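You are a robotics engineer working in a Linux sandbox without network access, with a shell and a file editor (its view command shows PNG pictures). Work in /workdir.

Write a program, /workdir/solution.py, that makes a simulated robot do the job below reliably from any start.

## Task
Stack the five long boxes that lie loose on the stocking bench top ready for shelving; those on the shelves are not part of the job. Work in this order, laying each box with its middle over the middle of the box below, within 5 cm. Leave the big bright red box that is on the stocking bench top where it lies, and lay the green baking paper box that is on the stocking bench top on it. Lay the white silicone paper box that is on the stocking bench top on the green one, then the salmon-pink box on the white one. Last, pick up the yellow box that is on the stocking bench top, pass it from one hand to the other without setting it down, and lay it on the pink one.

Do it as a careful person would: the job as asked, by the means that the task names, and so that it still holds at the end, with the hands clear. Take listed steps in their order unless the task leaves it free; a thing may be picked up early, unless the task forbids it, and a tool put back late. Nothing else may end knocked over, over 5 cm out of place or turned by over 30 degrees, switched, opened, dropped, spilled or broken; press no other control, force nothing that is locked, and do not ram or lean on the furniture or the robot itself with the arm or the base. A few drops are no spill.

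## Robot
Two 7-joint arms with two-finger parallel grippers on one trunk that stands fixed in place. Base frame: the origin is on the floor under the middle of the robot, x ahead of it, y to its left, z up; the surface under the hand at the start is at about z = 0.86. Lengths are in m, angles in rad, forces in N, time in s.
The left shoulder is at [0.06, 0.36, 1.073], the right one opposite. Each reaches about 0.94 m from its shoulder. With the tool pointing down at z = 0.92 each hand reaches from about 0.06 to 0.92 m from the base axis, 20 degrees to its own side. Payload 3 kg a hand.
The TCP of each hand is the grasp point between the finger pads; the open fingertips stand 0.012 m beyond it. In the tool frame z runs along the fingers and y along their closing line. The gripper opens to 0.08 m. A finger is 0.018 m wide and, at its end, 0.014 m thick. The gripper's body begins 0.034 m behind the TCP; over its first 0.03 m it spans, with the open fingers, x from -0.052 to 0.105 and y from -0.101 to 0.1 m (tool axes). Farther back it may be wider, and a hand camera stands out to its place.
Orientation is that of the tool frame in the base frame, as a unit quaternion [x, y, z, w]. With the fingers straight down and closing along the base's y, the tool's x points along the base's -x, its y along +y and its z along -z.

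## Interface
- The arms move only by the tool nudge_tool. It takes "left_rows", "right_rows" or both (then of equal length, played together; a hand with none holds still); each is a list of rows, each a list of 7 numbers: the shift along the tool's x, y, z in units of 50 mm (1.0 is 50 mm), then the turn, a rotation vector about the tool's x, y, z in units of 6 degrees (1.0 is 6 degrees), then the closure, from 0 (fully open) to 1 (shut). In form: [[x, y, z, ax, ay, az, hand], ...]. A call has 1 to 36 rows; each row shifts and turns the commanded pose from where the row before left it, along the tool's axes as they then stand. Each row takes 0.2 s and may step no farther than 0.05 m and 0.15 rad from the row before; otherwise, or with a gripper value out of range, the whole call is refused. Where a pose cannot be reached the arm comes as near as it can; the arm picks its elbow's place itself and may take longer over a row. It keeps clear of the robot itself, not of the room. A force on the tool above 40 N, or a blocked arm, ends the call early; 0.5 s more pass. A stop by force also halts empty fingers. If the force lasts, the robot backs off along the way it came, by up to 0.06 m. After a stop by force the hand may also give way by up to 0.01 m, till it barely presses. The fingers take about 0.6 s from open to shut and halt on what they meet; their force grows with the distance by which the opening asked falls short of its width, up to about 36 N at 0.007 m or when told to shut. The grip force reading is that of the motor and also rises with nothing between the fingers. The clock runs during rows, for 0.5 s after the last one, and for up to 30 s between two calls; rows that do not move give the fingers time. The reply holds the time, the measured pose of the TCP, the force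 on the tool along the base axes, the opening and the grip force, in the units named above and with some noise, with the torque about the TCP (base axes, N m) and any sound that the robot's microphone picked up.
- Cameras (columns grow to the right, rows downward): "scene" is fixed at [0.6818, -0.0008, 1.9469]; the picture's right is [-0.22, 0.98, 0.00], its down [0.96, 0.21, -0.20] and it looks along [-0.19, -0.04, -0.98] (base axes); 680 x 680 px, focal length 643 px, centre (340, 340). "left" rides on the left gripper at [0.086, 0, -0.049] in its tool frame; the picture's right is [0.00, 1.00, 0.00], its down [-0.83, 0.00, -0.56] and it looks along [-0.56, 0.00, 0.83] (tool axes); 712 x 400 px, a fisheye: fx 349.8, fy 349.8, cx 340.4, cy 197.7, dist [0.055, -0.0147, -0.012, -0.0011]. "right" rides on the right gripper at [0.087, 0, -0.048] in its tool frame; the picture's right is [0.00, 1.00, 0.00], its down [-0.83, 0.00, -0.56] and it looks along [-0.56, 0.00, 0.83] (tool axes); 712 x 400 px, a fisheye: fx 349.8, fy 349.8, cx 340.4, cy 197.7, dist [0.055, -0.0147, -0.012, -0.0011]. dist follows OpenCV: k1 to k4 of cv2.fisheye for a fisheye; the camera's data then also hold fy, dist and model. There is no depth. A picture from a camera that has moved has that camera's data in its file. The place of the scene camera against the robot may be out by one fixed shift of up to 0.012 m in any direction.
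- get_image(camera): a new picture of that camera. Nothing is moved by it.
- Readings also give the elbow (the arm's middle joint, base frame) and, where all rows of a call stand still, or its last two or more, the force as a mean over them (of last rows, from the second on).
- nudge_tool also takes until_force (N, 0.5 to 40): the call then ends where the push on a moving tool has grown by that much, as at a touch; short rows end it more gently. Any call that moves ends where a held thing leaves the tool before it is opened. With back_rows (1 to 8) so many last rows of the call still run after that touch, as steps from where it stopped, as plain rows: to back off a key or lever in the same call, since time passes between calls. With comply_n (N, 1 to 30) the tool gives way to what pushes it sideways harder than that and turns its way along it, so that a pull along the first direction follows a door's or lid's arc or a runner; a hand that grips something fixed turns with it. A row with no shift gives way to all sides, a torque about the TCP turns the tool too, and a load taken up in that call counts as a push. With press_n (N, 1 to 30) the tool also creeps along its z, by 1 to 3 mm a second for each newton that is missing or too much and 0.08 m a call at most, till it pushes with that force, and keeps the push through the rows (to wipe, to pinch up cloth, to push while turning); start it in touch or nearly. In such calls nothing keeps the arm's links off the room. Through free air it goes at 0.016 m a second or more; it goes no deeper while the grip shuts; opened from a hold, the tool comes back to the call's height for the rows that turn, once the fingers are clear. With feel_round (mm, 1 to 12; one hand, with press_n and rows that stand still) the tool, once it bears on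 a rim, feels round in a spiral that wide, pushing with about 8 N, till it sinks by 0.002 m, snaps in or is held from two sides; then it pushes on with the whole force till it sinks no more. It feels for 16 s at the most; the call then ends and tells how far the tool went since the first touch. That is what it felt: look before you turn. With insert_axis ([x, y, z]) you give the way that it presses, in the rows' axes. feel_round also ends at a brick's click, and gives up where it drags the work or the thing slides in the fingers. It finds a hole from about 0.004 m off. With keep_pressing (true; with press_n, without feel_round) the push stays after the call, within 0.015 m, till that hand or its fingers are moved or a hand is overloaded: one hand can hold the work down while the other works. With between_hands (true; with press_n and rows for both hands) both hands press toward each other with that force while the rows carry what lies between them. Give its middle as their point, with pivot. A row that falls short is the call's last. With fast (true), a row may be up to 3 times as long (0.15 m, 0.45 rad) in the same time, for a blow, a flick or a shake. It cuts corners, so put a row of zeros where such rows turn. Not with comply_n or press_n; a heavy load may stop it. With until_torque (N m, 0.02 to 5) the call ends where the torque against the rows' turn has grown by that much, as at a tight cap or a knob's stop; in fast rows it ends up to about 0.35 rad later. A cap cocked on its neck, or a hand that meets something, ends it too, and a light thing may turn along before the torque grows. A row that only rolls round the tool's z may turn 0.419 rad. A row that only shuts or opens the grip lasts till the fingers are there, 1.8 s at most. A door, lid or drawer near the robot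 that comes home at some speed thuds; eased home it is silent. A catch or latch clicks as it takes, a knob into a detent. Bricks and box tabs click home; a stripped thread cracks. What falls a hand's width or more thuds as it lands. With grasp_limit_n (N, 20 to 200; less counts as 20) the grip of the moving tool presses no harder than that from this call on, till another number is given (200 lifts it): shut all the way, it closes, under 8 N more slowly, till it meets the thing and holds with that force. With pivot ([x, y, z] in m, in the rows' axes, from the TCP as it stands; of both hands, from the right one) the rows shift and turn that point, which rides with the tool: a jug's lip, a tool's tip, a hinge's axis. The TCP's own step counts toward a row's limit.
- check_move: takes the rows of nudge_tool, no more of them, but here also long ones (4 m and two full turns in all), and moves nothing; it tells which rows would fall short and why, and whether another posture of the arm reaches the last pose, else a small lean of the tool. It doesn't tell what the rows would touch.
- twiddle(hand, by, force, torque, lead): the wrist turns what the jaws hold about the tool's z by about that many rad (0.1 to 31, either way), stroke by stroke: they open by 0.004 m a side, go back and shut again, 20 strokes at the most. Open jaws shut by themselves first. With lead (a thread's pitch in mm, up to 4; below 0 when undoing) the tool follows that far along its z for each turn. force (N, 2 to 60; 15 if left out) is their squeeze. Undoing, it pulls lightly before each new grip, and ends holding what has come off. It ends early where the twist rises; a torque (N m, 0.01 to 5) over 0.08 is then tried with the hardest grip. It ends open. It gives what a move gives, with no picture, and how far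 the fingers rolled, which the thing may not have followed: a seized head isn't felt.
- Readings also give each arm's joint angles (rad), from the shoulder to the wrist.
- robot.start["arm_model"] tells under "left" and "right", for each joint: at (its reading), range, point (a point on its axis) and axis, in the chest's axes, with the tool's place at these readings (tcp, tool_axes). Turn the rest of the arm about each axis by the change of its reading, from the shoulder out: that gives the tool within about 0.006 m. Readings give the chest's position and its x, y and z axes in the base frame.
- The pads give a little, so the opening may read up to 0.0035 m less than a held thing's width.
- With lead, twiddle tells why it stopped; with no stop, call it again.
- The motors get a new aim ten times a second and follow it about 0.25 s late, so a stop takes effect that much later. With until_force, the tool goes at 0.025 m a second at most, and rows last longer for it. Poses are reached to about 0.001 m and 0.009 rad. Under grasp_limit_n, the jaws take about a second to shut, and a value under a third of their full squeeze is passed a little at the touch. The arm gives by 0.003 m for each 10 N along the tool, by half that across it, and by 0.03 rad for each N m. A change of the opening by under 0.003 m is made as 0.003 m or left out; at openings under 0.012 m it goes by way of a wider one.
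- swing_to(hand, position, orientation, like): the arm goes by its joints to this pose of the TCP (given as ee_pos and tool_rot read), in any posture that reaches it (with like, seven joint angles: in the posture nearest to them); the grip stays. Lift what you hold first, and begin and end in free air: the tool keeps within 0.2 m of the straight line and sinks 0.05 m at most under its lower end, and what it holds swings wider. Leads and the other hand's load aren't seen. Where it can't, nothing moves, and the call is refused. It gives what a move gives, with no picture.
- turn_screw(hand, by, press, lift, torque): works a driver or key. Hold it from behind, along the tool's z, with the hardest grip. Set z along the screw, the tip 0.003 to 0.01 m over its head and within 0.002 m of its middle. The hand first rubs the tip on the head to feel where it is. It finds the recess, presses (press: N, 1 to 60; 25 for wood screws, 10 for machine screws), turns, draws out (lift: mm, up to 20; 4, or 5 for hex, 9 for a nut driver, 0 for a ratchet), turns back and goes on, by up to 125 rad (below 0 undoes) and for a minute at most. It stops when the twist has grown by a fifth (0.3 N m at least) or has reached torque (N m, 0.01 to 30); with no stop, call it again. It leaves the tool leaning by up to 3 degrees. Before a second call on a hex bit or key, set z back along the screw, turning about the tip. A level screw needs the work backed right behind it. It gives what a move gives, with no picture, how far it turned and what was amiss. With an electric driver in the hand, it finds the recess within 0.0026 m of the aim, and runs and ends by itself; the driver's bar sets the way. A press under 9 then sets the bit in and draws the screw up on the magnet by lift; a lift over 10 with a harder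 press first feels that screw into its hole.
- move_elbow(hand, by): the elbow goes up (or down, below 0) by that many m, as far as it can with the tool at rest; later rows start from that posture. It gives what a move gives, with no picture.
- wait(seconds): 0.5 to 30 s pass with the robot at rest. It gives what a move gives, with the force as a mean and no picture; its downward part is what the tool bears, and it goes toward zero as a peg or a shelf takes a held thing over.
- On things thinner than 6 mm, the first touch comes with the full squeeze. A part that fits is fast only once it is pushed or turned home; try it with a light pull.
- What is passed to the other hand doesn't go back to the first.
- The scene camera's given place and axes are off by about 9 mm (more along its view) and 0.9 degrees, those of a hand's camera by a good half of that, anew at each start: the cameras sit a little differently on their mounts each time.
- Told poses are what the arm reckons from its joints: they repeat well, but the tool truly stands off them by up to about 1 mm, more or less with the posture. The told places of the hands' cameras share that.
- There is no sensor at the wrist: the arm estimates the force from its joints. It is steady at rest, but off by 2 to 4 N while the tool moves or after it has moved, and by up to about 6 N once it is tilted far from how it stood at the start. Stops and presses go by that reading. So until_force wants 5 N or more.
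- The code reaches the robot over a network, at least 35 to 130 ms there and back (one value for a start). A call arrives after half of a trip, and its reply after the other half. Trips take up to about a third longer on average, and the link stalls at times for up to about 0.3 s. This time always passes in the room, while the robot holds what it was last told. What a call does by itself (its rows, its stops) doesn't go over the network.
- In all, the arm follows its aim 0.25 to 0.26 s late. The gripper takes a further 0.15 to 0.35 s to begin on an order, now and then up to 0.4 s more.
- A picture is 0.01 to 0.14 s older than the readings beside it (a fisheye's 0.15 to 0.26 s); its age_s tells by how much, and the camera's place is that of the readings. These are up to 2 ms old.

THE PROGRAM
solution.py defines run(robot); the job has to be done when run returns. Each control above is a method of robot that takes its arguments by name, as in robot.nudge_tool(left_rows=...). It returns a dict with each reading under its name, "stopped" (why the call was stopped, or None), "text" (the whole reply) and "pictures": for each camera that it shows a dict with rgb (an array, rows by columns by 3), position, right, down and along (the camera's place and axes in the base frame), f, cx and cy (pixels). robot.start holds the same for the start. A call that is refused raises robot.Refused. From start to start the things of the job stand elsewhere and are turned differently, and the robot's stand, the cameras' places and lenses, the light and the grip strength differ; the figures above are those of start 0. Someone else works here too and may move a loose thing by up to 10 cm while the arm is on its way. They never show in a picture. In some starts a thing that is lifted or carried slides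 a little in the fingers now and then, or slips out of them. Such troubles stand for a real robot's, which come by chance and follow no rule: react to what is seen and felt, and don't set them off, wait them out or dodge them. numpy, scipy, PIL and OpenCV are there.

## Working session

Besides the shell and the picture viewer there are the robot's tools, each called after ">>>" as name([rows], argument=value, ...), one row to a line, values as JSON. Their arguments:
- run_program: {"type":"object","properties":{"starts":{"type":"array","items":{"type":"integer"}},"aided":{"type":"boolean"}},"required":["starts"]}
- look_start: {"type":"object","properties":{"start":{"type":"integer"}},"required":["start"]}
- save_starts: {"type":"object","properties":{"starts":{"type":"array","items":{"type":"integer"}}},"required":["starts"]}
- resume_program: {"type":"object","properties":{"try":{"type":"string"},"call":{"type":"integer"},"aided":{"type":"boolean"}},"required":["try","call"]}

Start 0 reads:
t: 0.0
left_ee_pos: [0.4947, 0.1716, 1.1936]
left_tool_rot: [0.0, 1.0, 0.0, -0.001]
left_contact_force: [0.0, 0.0, 0.0]
left_ft_torque: [0.0, 0.0, 0.0]
left_gripper_width: 0.0801
left_grasp_force: 0.0
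left_joint angles: [0.23, -0.279, 0.155, 2.056, 0.045, 1.363, 0.372]
left_elbow: [0.0479, 0.35, 1.399]
right_ee_pos: [0.5392, -0.3229, 1.1518]
right_tool_rot: [0.0, 1.0, 0.0, -0.001]
right_contact_force: [0.0, 0.0, 0.0]
right_ft_torque: [0.0, 0.0, 0.0]
right_gripper_width: 0.0801
right_grasp_force: 0.1
right_joint angles: [0.0, -0.25, 0.07, 2.135, 0.017, 1.257, 0.063]
right_elbow: [0.0621, -0.354, 1.3998]
chest position: [-0.0001, 0.0001, 1.0728]
chest axes: [[1.0, 0.0, 0.0], [0.0, 1.0, 0.0], [0.0, 0.0, 1.0]]
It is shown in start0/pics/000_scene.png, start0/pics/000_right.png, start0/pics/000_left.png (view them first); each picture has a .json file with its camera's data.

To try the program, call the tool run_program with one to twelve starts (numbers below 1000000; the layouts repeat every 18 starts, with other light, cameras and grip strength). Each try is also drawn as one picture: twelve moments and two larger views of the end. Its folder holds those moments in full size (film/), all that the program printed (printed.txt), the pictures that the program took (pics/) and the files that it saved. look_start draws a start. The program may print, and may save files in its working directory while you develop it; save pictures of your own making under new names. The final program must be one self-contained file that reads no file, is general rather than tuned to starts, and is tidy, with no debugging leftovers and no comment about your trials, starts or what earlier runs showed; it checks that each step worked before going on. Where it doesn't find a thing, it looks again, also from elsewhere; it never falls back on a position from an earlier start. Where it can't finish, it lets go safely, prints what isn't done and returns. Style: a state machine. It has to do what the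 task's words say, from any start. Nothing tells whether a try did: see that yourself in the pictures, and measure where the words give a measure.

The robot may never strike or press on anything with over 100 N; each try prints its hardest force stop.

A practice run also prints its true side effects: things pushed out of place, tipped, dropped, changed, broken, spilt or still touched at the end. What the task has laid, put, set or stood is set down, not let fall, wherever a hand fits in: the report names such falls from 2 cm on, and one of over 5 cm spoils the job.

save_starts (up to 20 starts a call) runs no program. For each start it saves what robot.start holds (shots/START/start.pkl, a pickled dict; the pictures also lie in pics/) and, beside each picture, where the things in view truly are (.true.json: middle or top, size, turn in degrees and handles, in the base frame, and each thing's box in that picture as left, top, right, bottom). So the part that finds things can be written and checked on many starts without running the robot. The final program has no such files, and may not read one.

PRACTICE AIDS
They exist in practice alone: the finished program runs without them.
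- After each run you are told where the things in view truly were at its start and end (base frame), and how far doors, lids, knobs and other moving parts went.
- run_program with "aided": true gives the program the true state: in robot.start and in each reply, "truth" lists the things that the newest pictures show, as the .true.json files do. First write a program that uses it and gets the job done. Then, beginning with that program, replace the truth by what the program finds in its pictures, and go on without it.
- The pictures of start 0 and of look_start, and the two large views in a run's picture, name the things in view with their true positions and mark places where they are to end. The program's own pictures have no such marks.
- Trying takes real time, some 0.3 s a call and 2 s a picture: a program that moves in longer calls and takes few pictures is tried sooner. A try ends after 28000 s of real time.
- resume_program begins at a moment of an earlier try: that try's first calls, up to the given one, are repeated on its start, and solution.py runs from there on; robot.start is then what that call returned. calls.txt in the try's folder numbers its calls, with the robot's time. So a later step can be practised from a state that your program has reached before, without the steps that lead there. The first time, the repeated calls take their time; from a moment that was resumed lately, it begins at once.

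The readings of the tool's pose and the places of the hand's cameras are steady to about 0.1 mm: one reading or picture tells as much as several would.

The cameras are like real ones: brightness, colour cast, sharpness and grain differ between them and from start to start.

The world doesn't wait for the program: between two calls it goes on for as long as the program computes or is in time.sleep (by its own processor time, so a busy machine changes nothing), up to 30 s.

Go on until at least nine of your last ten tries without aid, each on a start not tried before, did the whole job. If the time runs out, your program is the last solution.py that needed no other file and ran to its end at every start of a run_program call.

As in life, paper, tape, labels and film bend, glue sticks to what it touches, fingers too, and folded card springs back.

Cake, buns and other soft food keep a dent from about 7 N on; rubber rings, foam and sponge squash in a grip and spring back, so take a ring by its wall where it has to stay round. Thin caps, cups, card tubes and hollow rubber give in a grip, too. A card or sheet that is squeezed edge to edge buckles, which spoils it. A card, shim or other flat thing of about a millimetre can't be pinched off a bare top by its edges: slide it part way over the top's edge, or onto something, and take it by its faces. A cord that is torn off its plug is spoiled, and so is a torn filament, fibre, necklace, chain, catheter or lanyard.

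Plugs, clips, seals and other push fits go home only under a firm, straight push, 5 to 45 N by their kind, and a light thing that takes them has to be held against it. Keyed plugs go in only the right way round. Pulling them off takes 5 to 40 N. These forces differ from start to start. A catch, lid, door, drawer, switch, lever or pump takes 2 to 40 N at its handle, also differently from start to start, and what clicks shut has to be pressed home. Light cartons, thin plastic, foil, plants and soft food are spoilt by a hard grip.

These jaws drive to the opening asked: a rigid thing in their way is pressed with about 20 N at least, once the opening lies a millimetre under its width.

```bash
cd /workdir; ls -laR . | head -50; cat start0/pics/*.json; nproc; python3 -V; pip list 2>/dev/null
```

```text
.:
total 16
drwxr-xr-x  4 agent agent 4096 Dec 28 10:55 .
drwxr-xr-x 22 root  root  4096 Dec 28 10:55 ..
drwxr-xr-x  2 agent agent 4096 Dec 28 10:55 pics
drwxr-xr-x  3 agent agent 4096 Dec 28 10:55 start0

./pics:
total 8
drwxr-xr-x 2 agent agent 4096 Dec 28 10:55 .
drwxr-xr-x 4 agent agent 4096 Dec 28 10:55 ..

./start0:
total 12
drwxr-xr-x 3 agent agent 4096 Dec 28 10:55 .
drwxr-xr-x 4 agent agent 4096 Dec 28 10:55 ..
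drwxr-xr-x 2 agent agent 4096 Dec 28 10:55 pics

./start0/pics:
total 1500
drwxr-xr-x 2 agent agent   4096 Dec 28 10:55 .
drwxr-xr-x 3 agent agent   4096 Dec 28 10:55 ..
-rw-r--r-- 1 agent agent    271 Jan  1  1970 000_left.json
-rw-r--r-- 1 agent agent 425895 Jan  1  1970 000_left.png
-rw-r--r-- 1 agent agent    272 Jan  1  1970 000_right.json
-rw-r--r-- 1 agent agent 476431 Jan  1  1970 000_right.png
-rw-r--r-- 1 agent agent    199 Jan  1  1970 000_scene.json
-rw-r--r-- 1 agent agent 609099 Jan  1  1970 000_scene.png
{"position": [0.409, 0.1715, 1.2432], "right": [0.0003, 1.0, 0.0001], "down": [0.8272, -0.0003, 0.5618], "along": [0.5618, -0.0001, -0.8272], "f": 349.8, "cx": 340.4, "cy": 197.7, "fy": 349.8, "dist": [0.055, -0.0147, -0.012, -0.0011], "model": "fisheye", "age_s": 0.167}{"position": [0.4529, -0.3228, 1.2002], "right": [0.0004, 1.0, 0.0005], "down": [0.8272, -0.0006, 0.5618], "along": [0.5618, 0.0001, -0.8272], "f": 349.8, "cx": 340.4, "cy": 197.7, "fy": 349.8, "dist": [0.055, -0.0147, -0.012, -0.0011], "model": "fisheye", "age_s": 0.209}{"position": [0.6818, -0.0008, 1.9469], "right": [-0.2185, 0.9758, 0.0], "down": [0.9568, 0.2143, -0.1963], "along": [-0.1916, -0.0429, -0.9805], "f": 642.9, "cx": 340.0, "cy": 340.0, "age_s": 0.043}2
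Python 3.13.15
```

View /workdir/start0/pics/000_scene.png

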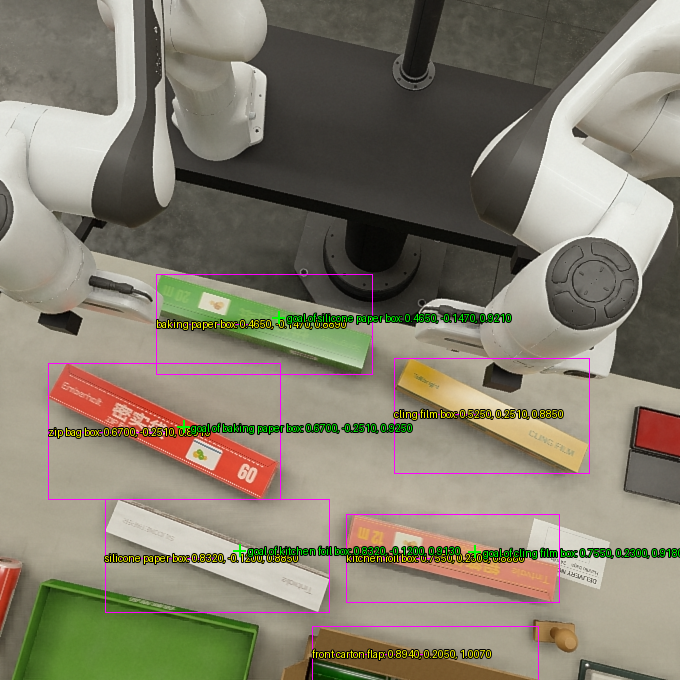

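View /workdir/start0/pics/000_right.png

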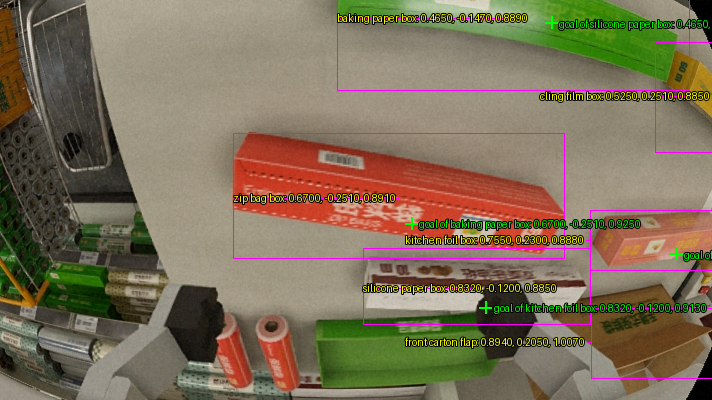

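View /workdir/start0/pics/000_left.png

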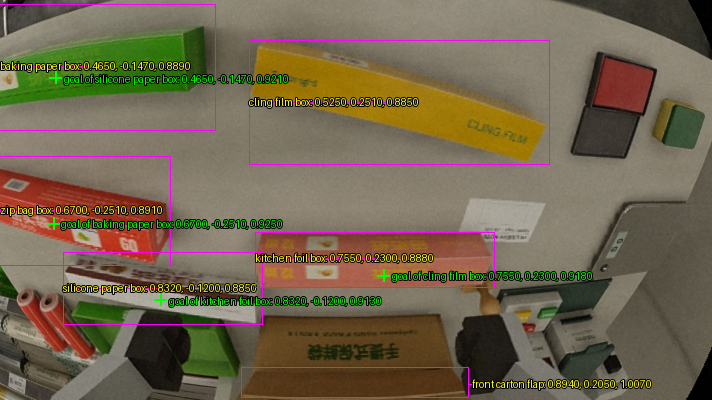

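>>> save_starts(starts=[0,1,2,3,4,5,6,7,8,9,10,11,12,13,14,15,16,17])

```text
shots/0: start.pkl, pics/000_scene.true.json, pics/000_right.true.json, pics/000_left.true.json
shots/1: start.pkl, pics/000_scene.true.json, pics/000_right.true.json, pics/000_left.true.json
shots/2: start.pkl, pics/000_scene.true.json, pics/000_right.true.json, pics/000_left.true.json
shots/3: start.pkl, pics/000_scene.true.json, pics/000_right.true.json, pics/000_left.true.json
shots/4: start.pkl, pics/000_scene.true.json, pics/000_right.true.json, pics/000_left.true.json
shots/5: start.pkl, pics/000_scene.true.json, pics/000_right.true.json, pics/000_left.true.json
shots/6: start.pkl, pics/000_scene.true.json, pics/000_right.true.json, pics/000_left.true.json
shots/7: start.pkl, pics/000_scene.true.json, pics/000_right.true.json, pics/000_left.true.json
shots/8: start.pkl, pics/000_scene.true.json, pics/000_right.true.json, pics/000_left.true.json
shots/9: start.pkl, pics/000_scene.true.json, pics/000_right.true.json, pics/000_left.true.json
shots/10: start.pkl, pics/000_scene.true.json, pics/000_right.true.json, pics/000_left.true.json
shots/11: start.pkl, pics/000_scene.true.json, pics/000_right.true.json, pics/000_left.true.json
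shots/12: start.pkl, pics/000_scene.true.json, pics/000_right.true.json, pics/000_left.true.json
shots/13: start.pkl, pics/000_scene.true.json, pics/000_right.true.json, pics/000_left.true.json
shots/14: start.pkl, pics/000_scene.true.json, pics/000_right.true.json, pics/000_left.true.json
shots/15: start.pkl, pics/000_scene.true.json, pics/000_right.true.json, pics/000_left.true.json
shots/16: start.pkl, pics/000_scene.true.json, pics/000_right.true.json, pics/000_left.true.json
shots/17: start.pkl, pics/000_scene.true.json, pics/000_right.true.json, pics/000_left.true.json
```

```bash
cd /workdir; python3 -c "
import numpy, scipy, PIL, cv2; print(numpy.__version__, scipy.__version__, PIL.__version__, cv2.__version__)
try:
    import matplotlib; print('mpl')
except Exception as e: print(e)
"; free -g; ls -R shots | head -40
```

```text
2.3.5 1.16.1 12.3.0 4.12.0
No module named 'matplotlib'
               total        used        free      shared  buff/cache   available
Mem:               3           0           3           0           0           3
Swap:              0           0           0
shots:
0
1
10
11
12
13
14
15
16
17
2
3
4
5
6
7
8
9

shots/0:
pics
start.pkl

shots/0/pics:
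000_left.json
000_left.png
000_left.true.json
000_right.json
000_right.png
000_right.true.json
000_scene.json
000_scene.png
000_scene.true.json

shots/1:
pics
start.pkl

shots/1/pics:
```

```bash
cd /workdir; cat shots/0/pics/000_scene.true.json; echo; cat shots/0/pics/000_left.true.json; echo; python3 -c "
import pickle, numpy as np
s=pickle.load(open('shots/0/start.pkl','rb'))
for k,v in s.items():
    if k=='pictures':
        for c,p in v.items():
            print(c,{a:(b if a!='rgb' else b.shape) for a,b in p.items()})
    else: print(k,':',v)
"
```

```text
{"time_s": 0.0, "things": [{"name": "baking paper box", "centre": [0.465, -0.147, 0.889], "size": [0.36, 0.058, 0.058], "yaw": -93.0, "tilt": 0, "foot_top_z": [0.86, 0.918], "box": [156, 274, 372, 374]}, {"name": "zip bag box", "centre": [0.67, -0.251, 0.891], "size": [0.37, 0.062, 0.062], "yaw": 78.0, "tilt": 0, "foot_top_z": [0.86, 0.922], "box": [48, 363, 280, 499]}, {"name": "silicone paper box", "centre": [0.832, -0.12, 0.885], "size": [0.345, 0.05, 0.05], "yaw": -97.0, "tilt": 0, "foot_top_z": [0.86, 0.91], "box": [105, 499, 329, 612]}, {"name": "kitchen foil box", "centre": [0.755, 0.23, 0.888], "size": [0.32, 0.055, 0.055], "yaw": -90.0, "tilt": 0, "foot_top_z": [0.86, 0.915], "box": [346, 514, 559, 602]}, {"name": "cling film box", "centre": [0.525, 0.251, 0.885], "size": [0.315, 0.05, 0.05], "yaw": 77.0, "tilt": 0, "foot_top_z": [0.86, 0.91], "box": [394, 358, 589, 473]}, {"name": "front carton flap", "centre": [0.894, 0.205, 1.007], "handles": [[0.875, 0.205, 1.035]], "moves": "turns", "axis": [0.0, -1.0, 0.0], "pivot": [0.921, 0.205, 0.976], "now": 128.0, "shut_open": [0.0, 150.0], "box": [312, 626, 538, 680]}]}
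{"time_s": 0.0, "things": [{"name": "baking paper box", "centre": [0.465, -0.147, 0.889], "size": [0.36, 0.058, 0.058], "yaw": -93.0, "tilt": 0, "foot_top_z": [0.86, 0.918], "box": [-43, 4, 215, 130]}, {"name": "zip bag box", "centre": [0.67, -0.251, 0.891], "size": [0.37, 0.062, 0.062], "yaw": 78.0, "tilt": 0, "foot_top_z": [0.86, 0.922], "box": [-30, 156, 170, 265]}, {"name": "silicone paper box", "centre": [0.832, -0.12, 0.885], "size": [0.345, 0.05, 0.05], "yaw": -97.0, "tilt": 0, "foot_top_z": [0.86, 0.91], "box": [63, 252, 262, 324]}, {"name": "kitchen foil box", "centre": [0.755, 0.23, 0.888], "size": [0.32, 0.055, 0.055], "yaw": -90.0, "tilt": 0, "foot_top_z": [0.86, 0.915], "box": [255, 232, 494, 287]}, {"name": "cling film box", "centre": [0.525, 0.251, 0.885], "size": [0.315, 0.05, 0.05], "yaw": 77.0, "tilt": 0, "foot_top_z": [0.86, 0.91], "box": [249, 40, 549, 164]}, {"name": "front carton flap", "centre": [0.894, 0.205, 1.007], "handles": [[0.875, 0.205, 1.035]], "moves": "turns", "axis": [0.0, -1.0, 0.0], "pivot": [0.921, 0.205, 0.976], "now": 128.0, "shut_open": [0.0, 150.0], "box": [241, 367, 468, 397]}]}
stopped : None
text : t: 0.0
left_ee_pos: [0.4947, 0.1716, 1.1936]
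left_tool_rot: [0.0, 1.0, 0.0, -0.001]
left_contact_force: [0.0, 0.0, 0.0]
left_ft_torque: [0.0, 0.0, 0.0]
left_gripper_width: 0.0801
left_grasp_force: 0.0
left_joint angles: [0.23, -0.279, 0.155, 2.056, 0.045, 1.363, 0.372]
left_elbow: [0.0479, 0.35, 1.399]
right_ee_pos: [0.5392, -0.3229, 1.1518]
right_tool_rot: [0.0, 1.0, 0.0, -0.001]
right_contact_force: [0.0, 0.0, 0.0]
right_ft_torque: [0.0, 0.0, 0.0]
right_gripper_width: 0.0801
right_grasp_force: 0.1
right_joint angles: [0.0, -0.25, 0.07, 2.135, 0.017, 1.257, 0.063]
right_elbow: [0.0621, -0.354, 1.3998]
chest position: [-0.0001, 0.0001, 1.0728]
chest axes: [[1.0, 0.0, 0.0], [0.0, 1.0, 0.0], [0.0, 0.0, 1.0]]
t : 0.0
left_ee_pos : [0.4947, 0.1716, 1.1936]
left_tool_rot : [0.0, 1.0, 0.0, -0.001]
left_contact_force : [0.0, 0.0, 0.0]
left_ft_torque : [0.0, 0.0, 0.0]
left_gripper_width : 0.0801
left_grasp_force : 0.0
left_joint angles : [0.23, -0.279, 0.155, 2.056, 0.045, 1.363, 0.372]
left_elbow : [0.0479, 0.35, 1.399]
right_ee_pos : [0.5392, -0.3229, 1.1518]
right_tool_rot : [0.0, 1.0, 0.0, -0.001]
right_contact_force : [0.0, 0.0, 0.0]
right_ft_torque : [0.0, 0.0, 0.0]
right_gripper_width : 0.0801
right_grasp_force : 0.1
right_joint angles : [0.0, -0.25, 0.07, 2.135, 0.017, 1.257, 0.063]
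right_elbow : [0.0621, -0.354, 1.3998]
chest position : [-0.0001, 0.0001, 1.0728]
chest axes : [[1.0, 0.0, 0.0], [0.0, 1.0, 0.0], [0.0, 0.0, 1.0]]
scene {'position': array([ 6.8180e-01, -8.0000e-04,  1.9469e+00]), 'right': array([-0.2185,  0.9758,  0.    ]), 'down': array([ 0.9568,  0.2143, -0.1963]), 'along': array([-0.1916, -0.0429, -0.9805]), 'f': 642.9, 'cx': 340.0, 'cy': 340.0, 'age_s': 0.043, 'rgb': (680, 680, 3)}
right {'position': array([ 0.4529, -0.3228,  1.2002]), 'right': array([4.e-04, 1.e+00, 5.e-04]), 'down': array([ 8.272e-01, -6.000e-04,  5.618e-01]), 'along': array([ 5.618e-01,  1.000e-04, -8.272e-01]), 'f': 349.8, 'cx': 340.4, 'cy': 197.7, 'fy': 349.8, 'dist': array([ 0.055 , -0.0147, -0.012 , -0.0011]), 'model': 'fisheye', 'age_s': 0.209, 'rgb': (400, 712, 3)}
left {'position': array([0.409 , 0.1715, 1.2432]), 'right': array([3.e-04, 1.e+00, 1.e-04]), 'down': array([ 8.272e-01, -3.000e-04,  5.618e-01]), 'along': array([ 5.618e-01, -1.000e-04, -8.272e-01]), 'f': 349.8, 'cx': 340.4, 'cy': 197.7, 'fy': 349.8, 'dist': array([ 0.055 , -0.0147, -0.012 , -0.0011]), 'model': 'fisheye', 'age_s': 0.167, 'rgb': (400, 712, 3)}
arm_model : {'left': {'at': [0.23091, -0.2796, 0.15603, 2.0553, 0.04451, 1.36397, 0.37193], 'range': [[-2.86234, 2.86234], [-1.72788, 1.72788], [-2.86234, 2.86234], [0.10472, 3.03687], [-2.86234, 2.86234], [-0.57596, 3.12414], [-3.64774, 2.07694]], 'point': [[0.06, 0.36, 0.0], [0.06, 0.36, 0.0], [-0.0249, 0.38, 0.3037], [0.0484, 0.3496, 0.3262], [0.413, 0.2035, 0.3276], [0.413, 0.2035, 0.3276], [0.4948, 0.1715, 0.2205]], 'axis': [[0.0, 0.0, -1.0], [0.2289, 0.9735, 0.0], [0.2687, -0.0632, -0.9612], [0.3715, 0.9274, 0.0429], [-0.9116, 0.3556, 0.2065], [0.3633, 0.9317, -0.0007], [0.0013, 0.0003, 1.0]], 'slides': [False, False, False, False, False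, False, False], 'tcp': [0.4947, 0.1714, 0.1205], 'tool_axes': [[-1.0, -0.0001, 0.0013], [-0.0001, 1.0, -0.0003], [-0.0013, -0.0003, -1.0]]}, 'right': {'at': [0.00052, -0.24906, 0.06981, 2.13489, 0.0178, 1.25629, 0.06283], 'range': [[-2.86234, 2.86234], [-1.72788, 1.72788], [-2.86234, 2.86234], [0.10472, 3.03687], [-2.86234, 2.86234], [-0.57596, 3.12414], [-3.64774, 2.07694]], 'point': [[0.06, -0.36, 0.0], [0.06, -0.36, 0.0], [-0.0179, -0.36, 0.3062], [0.0619, -0.3542, 0.3265], [0.4516, -0.3283, 0.2858], [0.4516, -0.3283, 0.2858], [0.5393, -0.3228, 0.1787]], 'axis': [[0.0, 0.0, 1.0], [-0.0005, 1.0, 0.0], [-0.2465, -0.0001, 0.9691], [-0.0681, 0.9975, -0.0172], [0.9488, 0.0595, -0.3104], [-0.0626, 0.998, -0.0002], [-0.0011, -0.0003, -1.0]], 'slides': [False, False, False, False, False, False, False], 'tcp': [0.5392, -0.3229, 0.0787], 'tool_axes': [[-1.0, 0.0002, 0.0011], [0.0002, 1.0, -0.0003], [-0.0011, -0.0003, -1.0]]}}
```

```bash
cd /workdir; mkdir -p dev; cat > dev/montage.py <<'E'
import cv2, numpy as np
for k in range(3):
    ims=[]
    for s in range(6*k,6*k+6):
        im=cv2.imread(f'shots/{s}/pics/000_scene.png'); cv2.putText(im,str(s),(10,40),0,1.3,(0,255,255),3); ims.append(im)
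    cv2.imwrite(f'dev/m{k}.png',np.vstack([np.hstack(ims[:3]),np.hstack(ims[3:])]))
E
python3 dev/montage.py
```

```text
(no output)
```

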